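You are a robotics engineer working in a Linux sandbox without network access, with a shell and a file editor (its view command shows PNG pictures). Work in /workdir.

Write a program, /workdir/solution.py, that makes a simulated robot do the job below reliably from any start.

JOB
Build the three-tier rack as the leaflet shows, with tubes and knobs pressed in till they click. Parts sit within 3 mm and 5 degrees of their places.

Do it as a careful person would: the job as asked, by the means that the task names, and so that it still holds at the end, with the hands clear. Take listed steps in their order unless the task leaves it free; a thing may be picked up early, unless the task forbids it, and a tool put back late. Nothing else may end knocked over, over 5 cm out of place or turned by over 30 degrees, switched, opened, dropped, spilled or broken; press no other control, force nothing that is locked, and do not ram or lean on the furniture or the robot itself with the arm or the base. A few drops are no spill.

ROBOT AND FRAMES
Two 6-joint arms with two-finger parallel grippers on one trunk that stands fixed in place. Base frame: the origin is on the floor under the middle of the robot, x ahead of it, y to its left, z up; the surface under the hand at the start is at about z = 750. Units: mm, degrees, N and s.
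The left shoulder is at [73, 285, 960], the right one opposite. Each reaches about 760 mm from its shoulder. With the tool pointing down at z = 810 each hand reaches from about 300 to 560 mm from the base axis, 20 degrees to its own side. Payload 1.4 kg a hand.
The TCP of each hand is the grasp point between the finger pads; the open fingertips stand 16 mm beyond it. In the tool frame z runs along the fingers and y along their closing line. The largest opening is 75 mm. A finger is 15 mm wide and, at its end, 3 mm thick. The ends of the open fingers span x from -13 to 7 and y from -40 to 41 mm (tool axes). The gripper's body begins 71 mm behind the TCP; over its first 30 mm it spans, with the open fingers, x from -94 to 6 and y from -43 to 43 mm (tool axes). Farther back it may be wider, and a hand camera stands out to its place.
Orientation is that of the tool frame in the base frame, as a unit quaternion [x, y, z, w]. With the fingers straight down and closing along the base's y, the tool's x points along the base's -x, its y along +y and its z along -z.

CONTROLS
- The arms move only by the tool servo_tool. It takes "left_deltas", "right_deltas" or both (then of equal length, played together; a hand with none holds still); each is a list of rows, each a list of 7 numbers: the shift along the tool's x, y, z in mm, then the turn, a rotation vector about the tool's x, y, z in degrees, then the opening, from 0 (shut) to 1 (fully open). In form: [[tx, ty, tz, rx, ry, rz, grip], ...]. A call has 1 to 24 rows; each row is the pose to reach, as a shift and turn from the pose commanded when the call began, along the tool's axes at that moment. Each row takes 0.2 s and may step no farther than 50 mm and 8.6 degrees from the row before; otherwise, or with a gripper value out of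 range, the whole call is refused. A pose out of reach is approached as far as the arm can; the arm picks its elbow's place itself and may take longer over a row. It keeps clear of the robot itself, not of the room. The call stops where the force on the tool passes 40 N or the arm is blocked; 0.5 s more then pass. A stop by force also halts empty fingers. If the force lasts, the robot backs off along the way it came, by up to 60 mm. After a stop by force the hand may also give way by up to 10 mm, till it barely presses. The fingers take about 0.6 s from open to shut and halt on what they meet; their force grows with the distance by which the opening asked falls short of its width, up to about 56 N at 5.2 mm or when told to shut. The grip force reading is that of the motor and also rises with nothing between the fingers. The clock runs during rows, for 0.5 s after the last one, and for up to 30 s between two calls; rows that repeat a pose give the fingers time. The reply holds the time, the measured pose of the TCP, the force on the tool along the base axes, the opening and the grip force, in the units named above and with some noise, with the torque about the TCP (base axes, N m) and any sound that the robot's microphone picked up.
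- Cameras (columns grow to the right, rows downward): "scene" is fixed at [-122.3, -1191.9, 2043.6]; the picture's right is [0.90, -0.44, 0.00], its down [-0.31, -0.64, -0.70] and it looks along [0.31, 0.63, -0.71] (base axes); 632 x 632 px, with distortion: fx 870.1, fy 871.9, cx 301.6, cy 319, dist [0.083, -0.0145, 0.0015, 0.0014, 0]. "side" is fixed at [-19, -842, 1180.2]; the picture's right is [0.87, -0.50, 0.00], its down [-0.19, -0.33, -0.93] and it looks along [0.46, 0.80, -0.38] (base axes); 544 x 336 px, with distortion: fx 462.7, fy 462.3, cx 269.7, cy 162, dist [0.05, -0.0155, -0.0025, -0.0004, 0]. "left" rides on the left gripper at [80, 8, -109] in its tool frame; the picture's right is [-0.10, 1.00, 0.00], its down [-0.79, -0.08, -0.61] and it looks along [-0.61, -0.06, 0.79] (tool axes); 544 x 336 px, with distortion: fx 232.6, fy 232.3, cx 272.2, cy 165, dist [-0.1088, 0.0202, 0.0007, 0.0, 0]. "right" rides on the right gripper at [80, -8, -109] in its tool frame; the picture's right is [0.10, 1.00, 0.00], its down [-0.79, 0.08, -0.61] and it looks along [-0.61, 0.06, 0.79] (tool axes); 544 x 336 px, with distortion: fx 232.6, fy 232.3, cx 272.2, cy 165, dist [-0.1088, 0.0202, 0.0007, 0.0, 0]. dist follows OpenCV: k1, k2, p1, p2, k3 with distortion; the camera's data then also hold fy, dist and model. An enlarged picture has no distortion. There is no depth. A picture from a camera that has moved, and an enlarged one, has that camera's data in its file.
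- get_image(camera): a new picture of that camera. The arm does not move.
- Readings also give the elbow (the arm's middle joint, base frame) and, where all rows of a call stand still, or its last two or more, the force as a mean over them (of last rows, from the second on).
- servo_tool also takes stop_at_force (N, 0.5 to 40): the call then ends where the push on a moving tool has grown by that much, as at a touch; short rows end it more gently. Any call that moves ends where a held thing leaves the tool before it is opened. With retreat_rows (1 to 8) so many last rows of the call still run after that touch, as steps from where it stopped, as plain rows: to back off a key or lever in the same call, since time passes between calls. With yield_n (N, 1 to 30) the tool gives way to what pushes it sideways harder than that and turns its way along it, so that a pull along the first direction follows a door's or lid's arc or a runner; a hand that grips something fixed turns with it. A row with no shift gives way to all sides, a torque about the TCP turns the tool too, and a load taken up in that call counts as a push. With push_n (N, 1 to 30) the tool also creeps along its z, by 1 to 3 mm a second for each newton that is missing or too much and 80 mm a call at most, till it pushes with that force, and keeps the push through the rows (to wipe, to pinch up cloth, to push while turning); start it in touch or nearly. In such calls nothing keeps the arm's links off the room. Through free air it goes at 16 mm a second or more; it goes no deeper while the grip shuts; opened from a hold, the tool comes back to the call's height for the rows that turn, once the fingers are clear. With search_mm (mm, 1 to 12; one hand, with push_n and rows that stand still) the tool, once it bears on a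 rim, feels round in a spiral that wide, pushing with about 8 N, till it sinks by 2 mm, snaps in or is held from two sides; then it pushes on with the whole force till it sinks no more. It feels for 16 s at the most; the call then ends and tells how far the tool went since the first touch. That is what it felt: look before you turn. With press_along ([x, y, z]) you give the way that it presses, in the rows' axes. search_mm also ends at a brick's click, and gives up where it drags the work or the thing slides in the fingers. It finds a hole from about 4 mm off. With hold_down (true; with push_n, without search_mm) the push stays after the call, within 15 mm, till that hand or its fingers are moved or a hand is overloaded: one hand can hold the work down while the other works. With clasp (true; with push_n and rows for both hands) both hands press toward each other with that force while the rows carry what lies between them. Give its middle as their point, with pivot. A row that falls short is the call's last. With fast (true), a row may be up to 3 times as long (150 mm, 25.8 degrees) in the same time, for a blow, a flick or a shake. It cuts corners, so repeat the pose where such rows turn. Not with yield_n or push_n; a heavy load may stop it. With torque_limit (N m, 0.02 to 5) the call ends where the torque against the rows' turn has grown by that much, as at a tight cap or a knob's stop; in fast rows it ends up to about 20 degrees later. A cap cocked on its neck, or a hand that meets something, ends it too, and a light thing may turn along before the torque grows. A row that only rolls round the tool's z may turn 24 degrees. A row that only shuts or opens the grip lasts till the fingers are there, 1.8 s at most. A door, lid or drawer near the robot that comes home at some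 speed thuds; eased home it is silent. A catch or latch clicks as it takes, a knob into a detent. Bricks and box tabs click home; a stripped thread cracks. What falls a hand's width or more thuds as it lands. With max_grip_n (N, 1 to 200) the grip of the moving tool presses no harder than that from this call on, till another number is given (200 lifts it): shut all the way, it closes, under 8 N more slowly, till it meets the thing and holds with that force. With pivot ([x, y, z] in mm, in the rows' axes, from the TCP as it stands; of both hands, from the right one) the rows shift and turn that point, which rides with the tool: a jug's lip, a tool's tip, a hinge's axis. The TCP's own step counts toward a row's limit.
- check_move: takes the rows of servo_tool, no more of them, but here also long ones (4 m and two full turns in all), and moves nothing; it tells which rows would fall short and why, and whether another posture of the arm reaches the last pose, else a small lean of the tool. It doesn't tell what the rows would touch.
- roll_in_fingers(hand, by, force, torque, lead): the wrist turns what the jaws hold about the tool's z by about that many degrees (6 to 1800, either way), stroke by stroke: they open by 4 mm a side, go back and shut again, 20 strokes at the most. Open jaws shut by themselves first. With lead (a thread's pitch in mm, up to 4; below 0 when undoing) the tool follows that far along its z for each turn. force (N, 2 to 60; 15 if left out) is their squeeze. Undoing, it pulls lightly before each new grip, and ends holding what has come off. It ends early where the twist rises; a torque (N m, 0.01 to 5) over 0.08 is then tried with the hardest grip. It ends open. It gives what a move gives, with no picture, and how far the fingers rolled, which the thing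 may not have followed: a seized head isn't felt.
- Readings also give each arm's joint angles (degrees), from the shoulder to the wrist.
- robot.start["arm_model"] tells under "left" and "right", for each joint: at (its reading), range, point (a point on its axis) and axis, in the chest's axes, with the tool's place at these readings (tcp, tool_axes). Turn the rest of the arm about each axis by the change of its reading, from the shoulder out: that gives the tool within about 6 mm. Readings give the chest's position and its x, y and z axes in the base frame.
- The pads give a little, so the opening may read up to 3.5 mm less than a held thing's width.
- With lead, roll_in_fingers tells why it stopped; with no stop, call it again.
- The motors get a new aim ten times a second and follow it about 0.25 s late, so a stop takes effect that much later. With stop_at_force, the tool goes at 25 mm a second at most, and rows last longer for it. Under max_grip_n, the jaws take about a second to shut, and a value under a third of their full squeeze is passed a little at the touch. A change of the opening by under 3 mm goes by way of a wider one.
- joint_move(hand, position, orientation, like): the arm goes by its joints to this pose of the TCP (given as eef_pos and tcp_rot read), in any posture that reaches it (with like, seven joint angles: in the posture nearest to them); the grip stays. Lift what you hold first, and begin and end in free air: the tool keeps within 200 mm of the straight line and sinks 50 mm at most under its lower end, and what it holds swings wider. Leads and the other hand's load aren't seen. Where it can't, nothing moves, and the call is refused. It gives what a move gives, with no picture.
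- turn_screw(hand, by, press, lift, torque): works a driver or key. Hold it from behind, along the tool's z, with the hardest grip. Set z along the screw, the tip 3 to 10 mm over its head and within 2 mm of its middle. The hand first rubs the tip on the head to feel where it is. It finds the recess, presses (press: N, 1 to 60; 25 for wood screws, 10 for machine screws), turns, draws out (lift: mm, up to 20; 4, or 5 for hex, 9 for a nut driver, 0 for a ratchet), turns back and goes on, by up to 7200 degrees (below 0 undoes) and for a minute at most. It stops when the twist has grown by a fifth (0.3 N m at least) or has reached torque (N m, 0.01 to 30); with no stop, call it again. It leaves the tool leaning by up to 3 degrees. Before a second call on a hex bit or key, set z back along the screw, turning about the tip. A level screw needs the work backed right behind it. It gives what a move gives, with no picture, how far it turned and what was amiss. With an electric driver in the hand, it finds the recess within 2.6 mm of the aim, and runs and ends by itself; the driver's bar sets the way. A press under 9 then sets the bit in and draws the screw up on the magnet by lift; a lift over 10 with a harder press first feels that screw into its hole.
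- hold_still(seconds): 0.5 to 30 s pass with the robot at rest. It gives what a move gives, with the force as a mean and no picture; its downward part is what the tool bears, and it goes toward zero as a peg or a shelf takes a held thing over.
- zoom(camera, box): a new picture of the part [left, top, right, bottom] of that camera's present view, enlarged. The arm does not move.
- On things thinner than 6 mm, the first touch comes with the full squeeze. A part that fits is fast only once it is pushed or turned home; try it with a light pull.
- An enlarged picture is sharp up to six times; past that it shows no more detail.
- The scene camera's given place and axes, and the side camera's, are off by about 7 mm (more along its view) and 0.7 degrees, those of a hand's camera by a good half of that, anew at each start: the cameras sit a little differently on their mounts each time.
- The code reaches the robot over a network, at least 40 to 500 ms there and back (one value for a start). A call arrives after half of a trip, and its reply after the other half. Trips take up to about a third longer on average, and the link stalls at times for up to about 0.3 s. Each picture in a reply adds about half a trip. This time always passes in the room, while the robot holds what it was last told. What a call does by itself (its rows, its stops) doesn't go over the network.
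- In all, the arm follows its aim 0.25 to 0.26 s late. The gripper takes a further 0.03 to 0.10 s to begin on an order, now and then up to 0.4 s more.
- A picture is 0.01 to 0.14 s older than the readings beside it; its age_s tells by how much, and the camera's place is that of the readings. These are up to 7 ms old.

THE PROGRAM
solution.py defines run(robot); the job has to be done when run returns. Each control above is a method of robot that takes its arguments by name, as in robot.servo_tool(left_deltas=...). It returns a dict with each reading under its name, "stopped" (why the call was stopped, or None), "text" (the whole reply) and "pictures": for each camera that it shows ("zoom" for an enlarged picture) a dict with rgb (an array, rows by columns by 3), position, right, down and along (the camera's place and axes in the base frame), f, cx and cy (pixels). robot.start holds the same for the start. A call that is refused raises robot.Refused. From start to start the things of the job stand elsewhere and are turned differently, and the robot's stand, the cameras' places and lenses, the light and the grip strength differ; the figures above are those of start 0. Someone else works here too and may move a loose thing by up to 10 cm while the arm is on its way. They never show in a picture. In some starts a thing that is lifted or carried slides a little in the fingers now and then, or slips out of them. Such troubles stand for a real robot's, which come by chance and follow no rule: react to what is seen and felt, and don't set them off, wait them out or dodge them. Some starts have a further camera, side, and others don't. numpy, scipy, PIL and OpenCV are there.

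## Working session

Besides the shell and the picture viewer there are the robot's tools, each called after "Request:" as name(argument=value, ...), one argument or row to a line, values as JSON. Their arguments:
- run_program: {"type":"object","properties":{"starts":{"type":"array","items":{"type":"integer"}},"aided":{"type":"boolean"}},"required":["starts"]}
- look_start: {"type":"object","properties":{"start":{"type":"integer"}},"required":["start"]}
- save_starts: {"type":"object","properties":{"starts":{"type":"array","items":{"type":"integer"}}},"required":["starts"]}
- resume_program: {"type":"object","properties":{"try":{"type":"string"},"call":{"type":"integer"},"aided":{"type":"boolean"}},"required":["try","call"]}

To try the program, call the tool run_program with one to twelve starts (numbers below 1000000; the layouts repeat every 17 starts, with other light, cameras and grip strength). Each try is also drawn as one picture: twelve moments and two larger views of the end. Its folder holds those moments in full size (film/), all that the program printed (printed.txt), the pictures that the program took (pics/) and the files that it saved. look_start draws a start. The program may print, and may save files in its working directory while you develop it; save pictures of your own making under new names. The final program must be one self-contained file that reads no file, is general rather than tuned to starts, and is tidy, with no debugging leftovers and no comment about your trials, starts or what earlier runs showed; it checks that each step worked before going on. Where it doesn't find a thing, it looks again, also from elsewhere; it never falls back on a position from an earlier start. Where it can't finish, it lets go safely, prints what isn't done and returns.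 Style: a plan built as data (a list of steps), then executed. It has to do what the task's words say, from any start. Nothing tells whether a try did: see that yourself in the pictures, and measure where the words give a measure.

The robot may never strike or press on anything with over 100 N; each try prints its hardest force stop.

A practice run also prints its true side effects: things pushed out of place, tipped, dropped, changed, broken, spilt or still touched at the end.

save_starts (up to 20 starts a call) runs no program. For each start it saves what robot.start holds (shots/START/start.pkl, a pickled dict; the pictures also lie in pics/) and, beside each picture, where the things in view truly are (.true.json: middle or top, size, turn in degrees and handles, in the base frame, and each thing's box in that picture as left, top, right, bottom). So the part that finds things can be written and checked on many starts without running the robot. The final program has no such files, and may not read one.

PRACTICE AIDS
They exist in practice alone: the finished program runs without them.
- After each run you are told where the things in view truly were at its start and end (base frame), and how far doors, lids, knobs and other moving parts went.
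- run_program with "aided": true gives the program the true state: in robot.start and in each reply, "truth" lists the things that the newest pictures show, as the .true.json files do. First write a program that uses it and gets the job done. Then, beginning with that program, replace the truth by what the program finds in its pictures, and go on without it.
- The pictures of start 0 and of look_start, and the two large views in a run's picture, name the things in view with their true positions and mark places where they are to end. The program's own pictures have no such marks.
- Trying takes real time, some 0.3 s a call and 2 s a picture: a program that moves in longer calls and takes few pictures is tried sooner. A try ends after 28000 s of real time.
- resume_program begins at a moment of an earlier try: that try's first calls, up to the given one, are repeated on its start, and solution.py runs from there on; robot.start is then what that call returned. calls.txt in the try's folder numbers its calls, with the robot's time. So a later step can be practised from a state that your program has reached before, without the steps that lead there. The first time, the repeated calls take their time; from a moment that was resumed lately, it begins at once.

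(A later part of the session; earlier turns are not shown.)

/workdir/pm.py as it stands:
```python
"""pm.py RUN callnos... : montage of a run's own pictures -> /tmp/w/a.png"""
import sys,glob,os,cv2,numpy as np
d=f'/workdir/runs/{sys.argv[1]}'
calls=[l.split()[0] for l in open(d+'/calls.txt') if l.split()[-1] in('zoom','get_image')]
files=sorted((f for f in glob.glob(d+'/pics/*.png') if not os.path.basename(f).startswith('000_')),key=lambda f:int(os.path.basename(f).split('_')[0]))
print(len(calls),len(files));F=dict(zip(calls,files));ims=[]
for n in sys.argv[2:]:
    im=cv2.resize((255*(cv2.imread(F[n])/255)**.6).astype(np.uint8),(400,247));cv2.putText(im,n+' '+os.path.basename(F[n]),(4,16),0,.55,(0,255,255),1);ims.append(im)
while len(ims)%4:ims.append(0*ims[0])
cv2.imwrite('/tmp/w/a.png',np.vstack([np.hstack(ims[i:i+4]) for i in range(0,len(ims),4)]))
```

View /tmp/w/a.png

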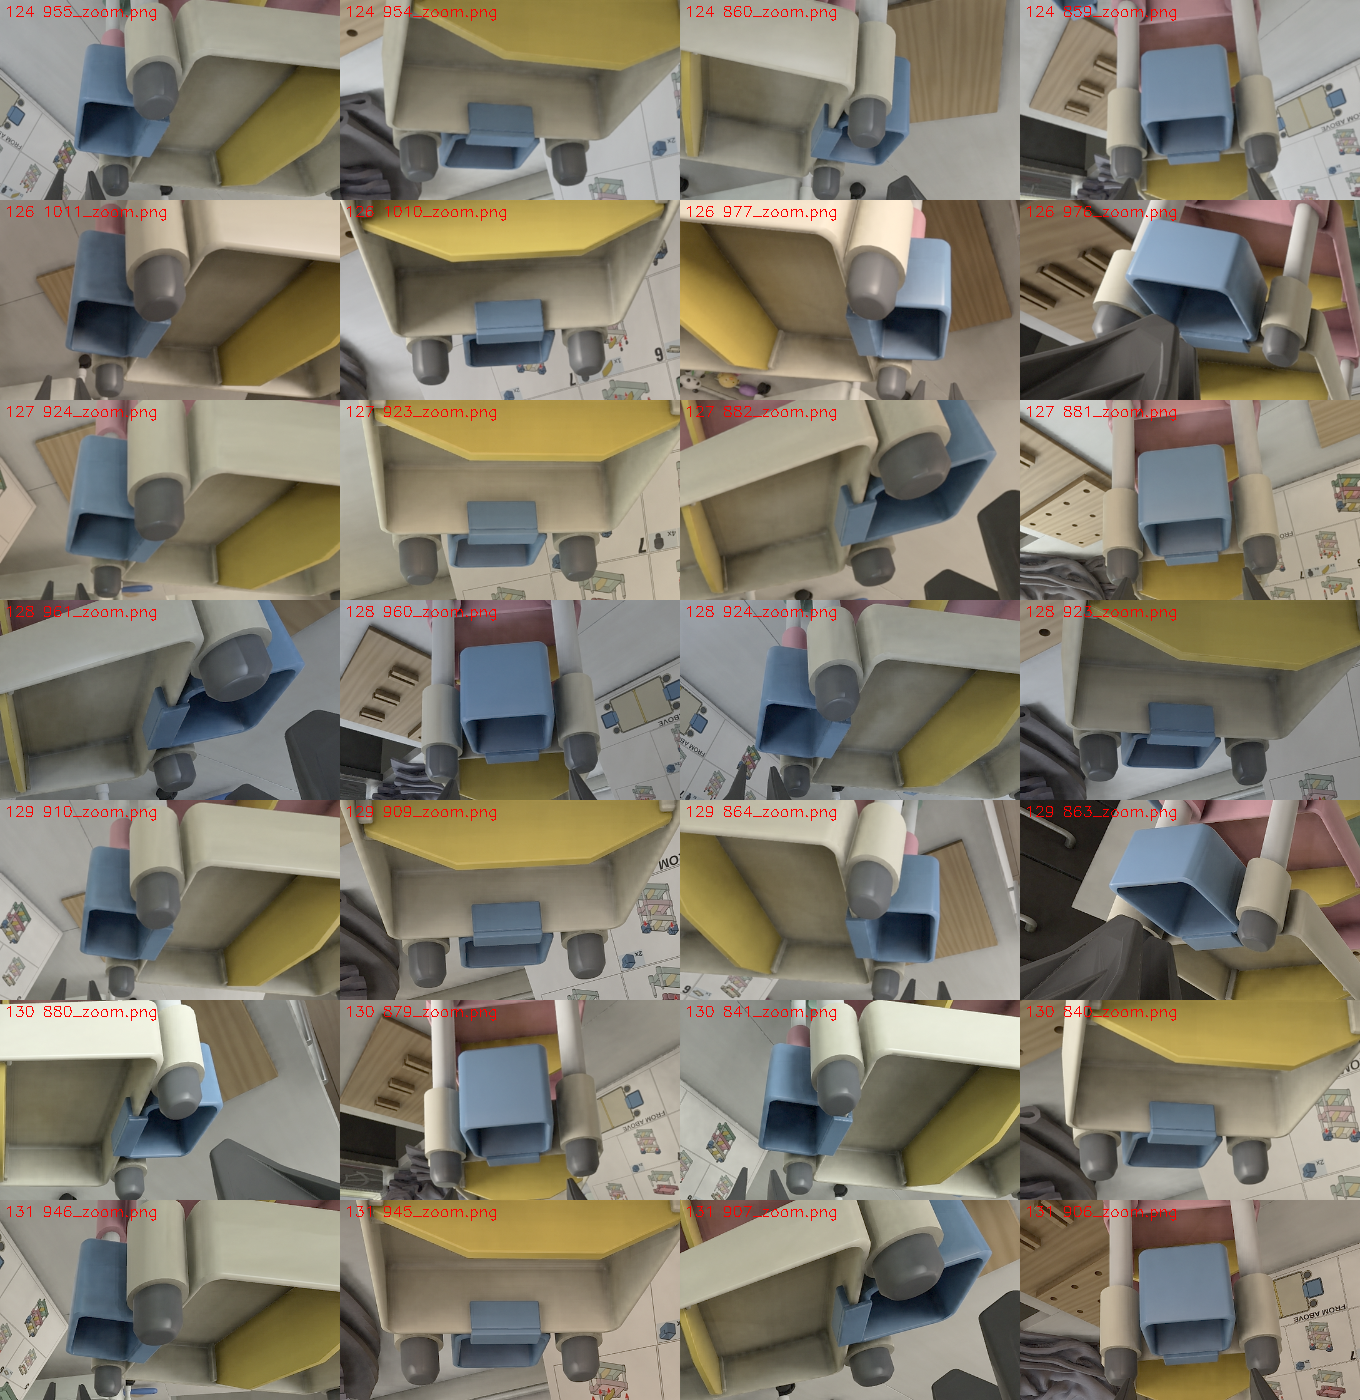

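```bash
cd /workdir && python3 pm.py 034_start125 $(awk '$1>=862 && $1<=912 && ($4=="zoom"||$4=="get_image"){print $1}' runs/034_start125/calls.txt | head -12)
```

```text
437 437
```

View /tmp/w/a.png

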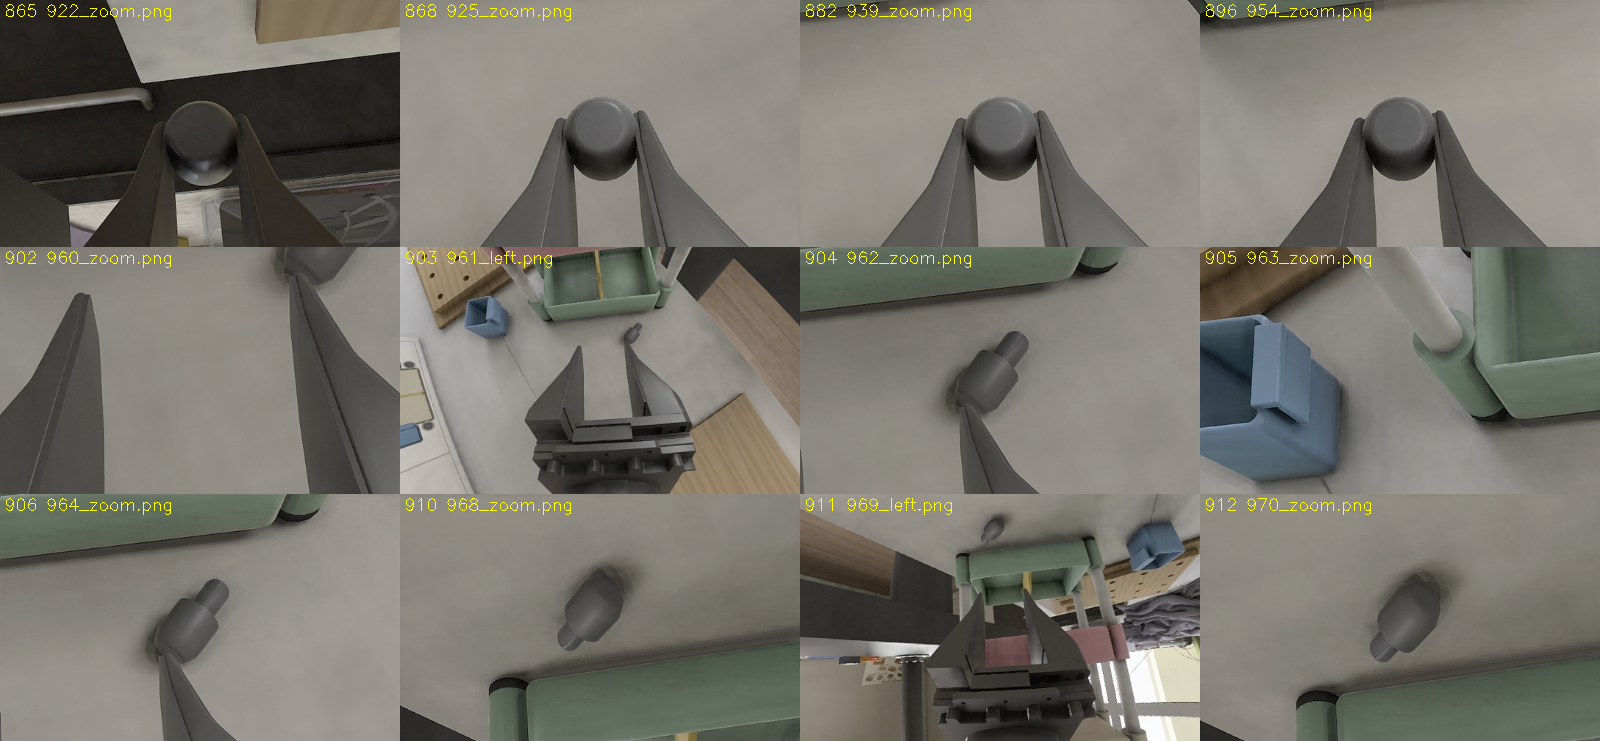

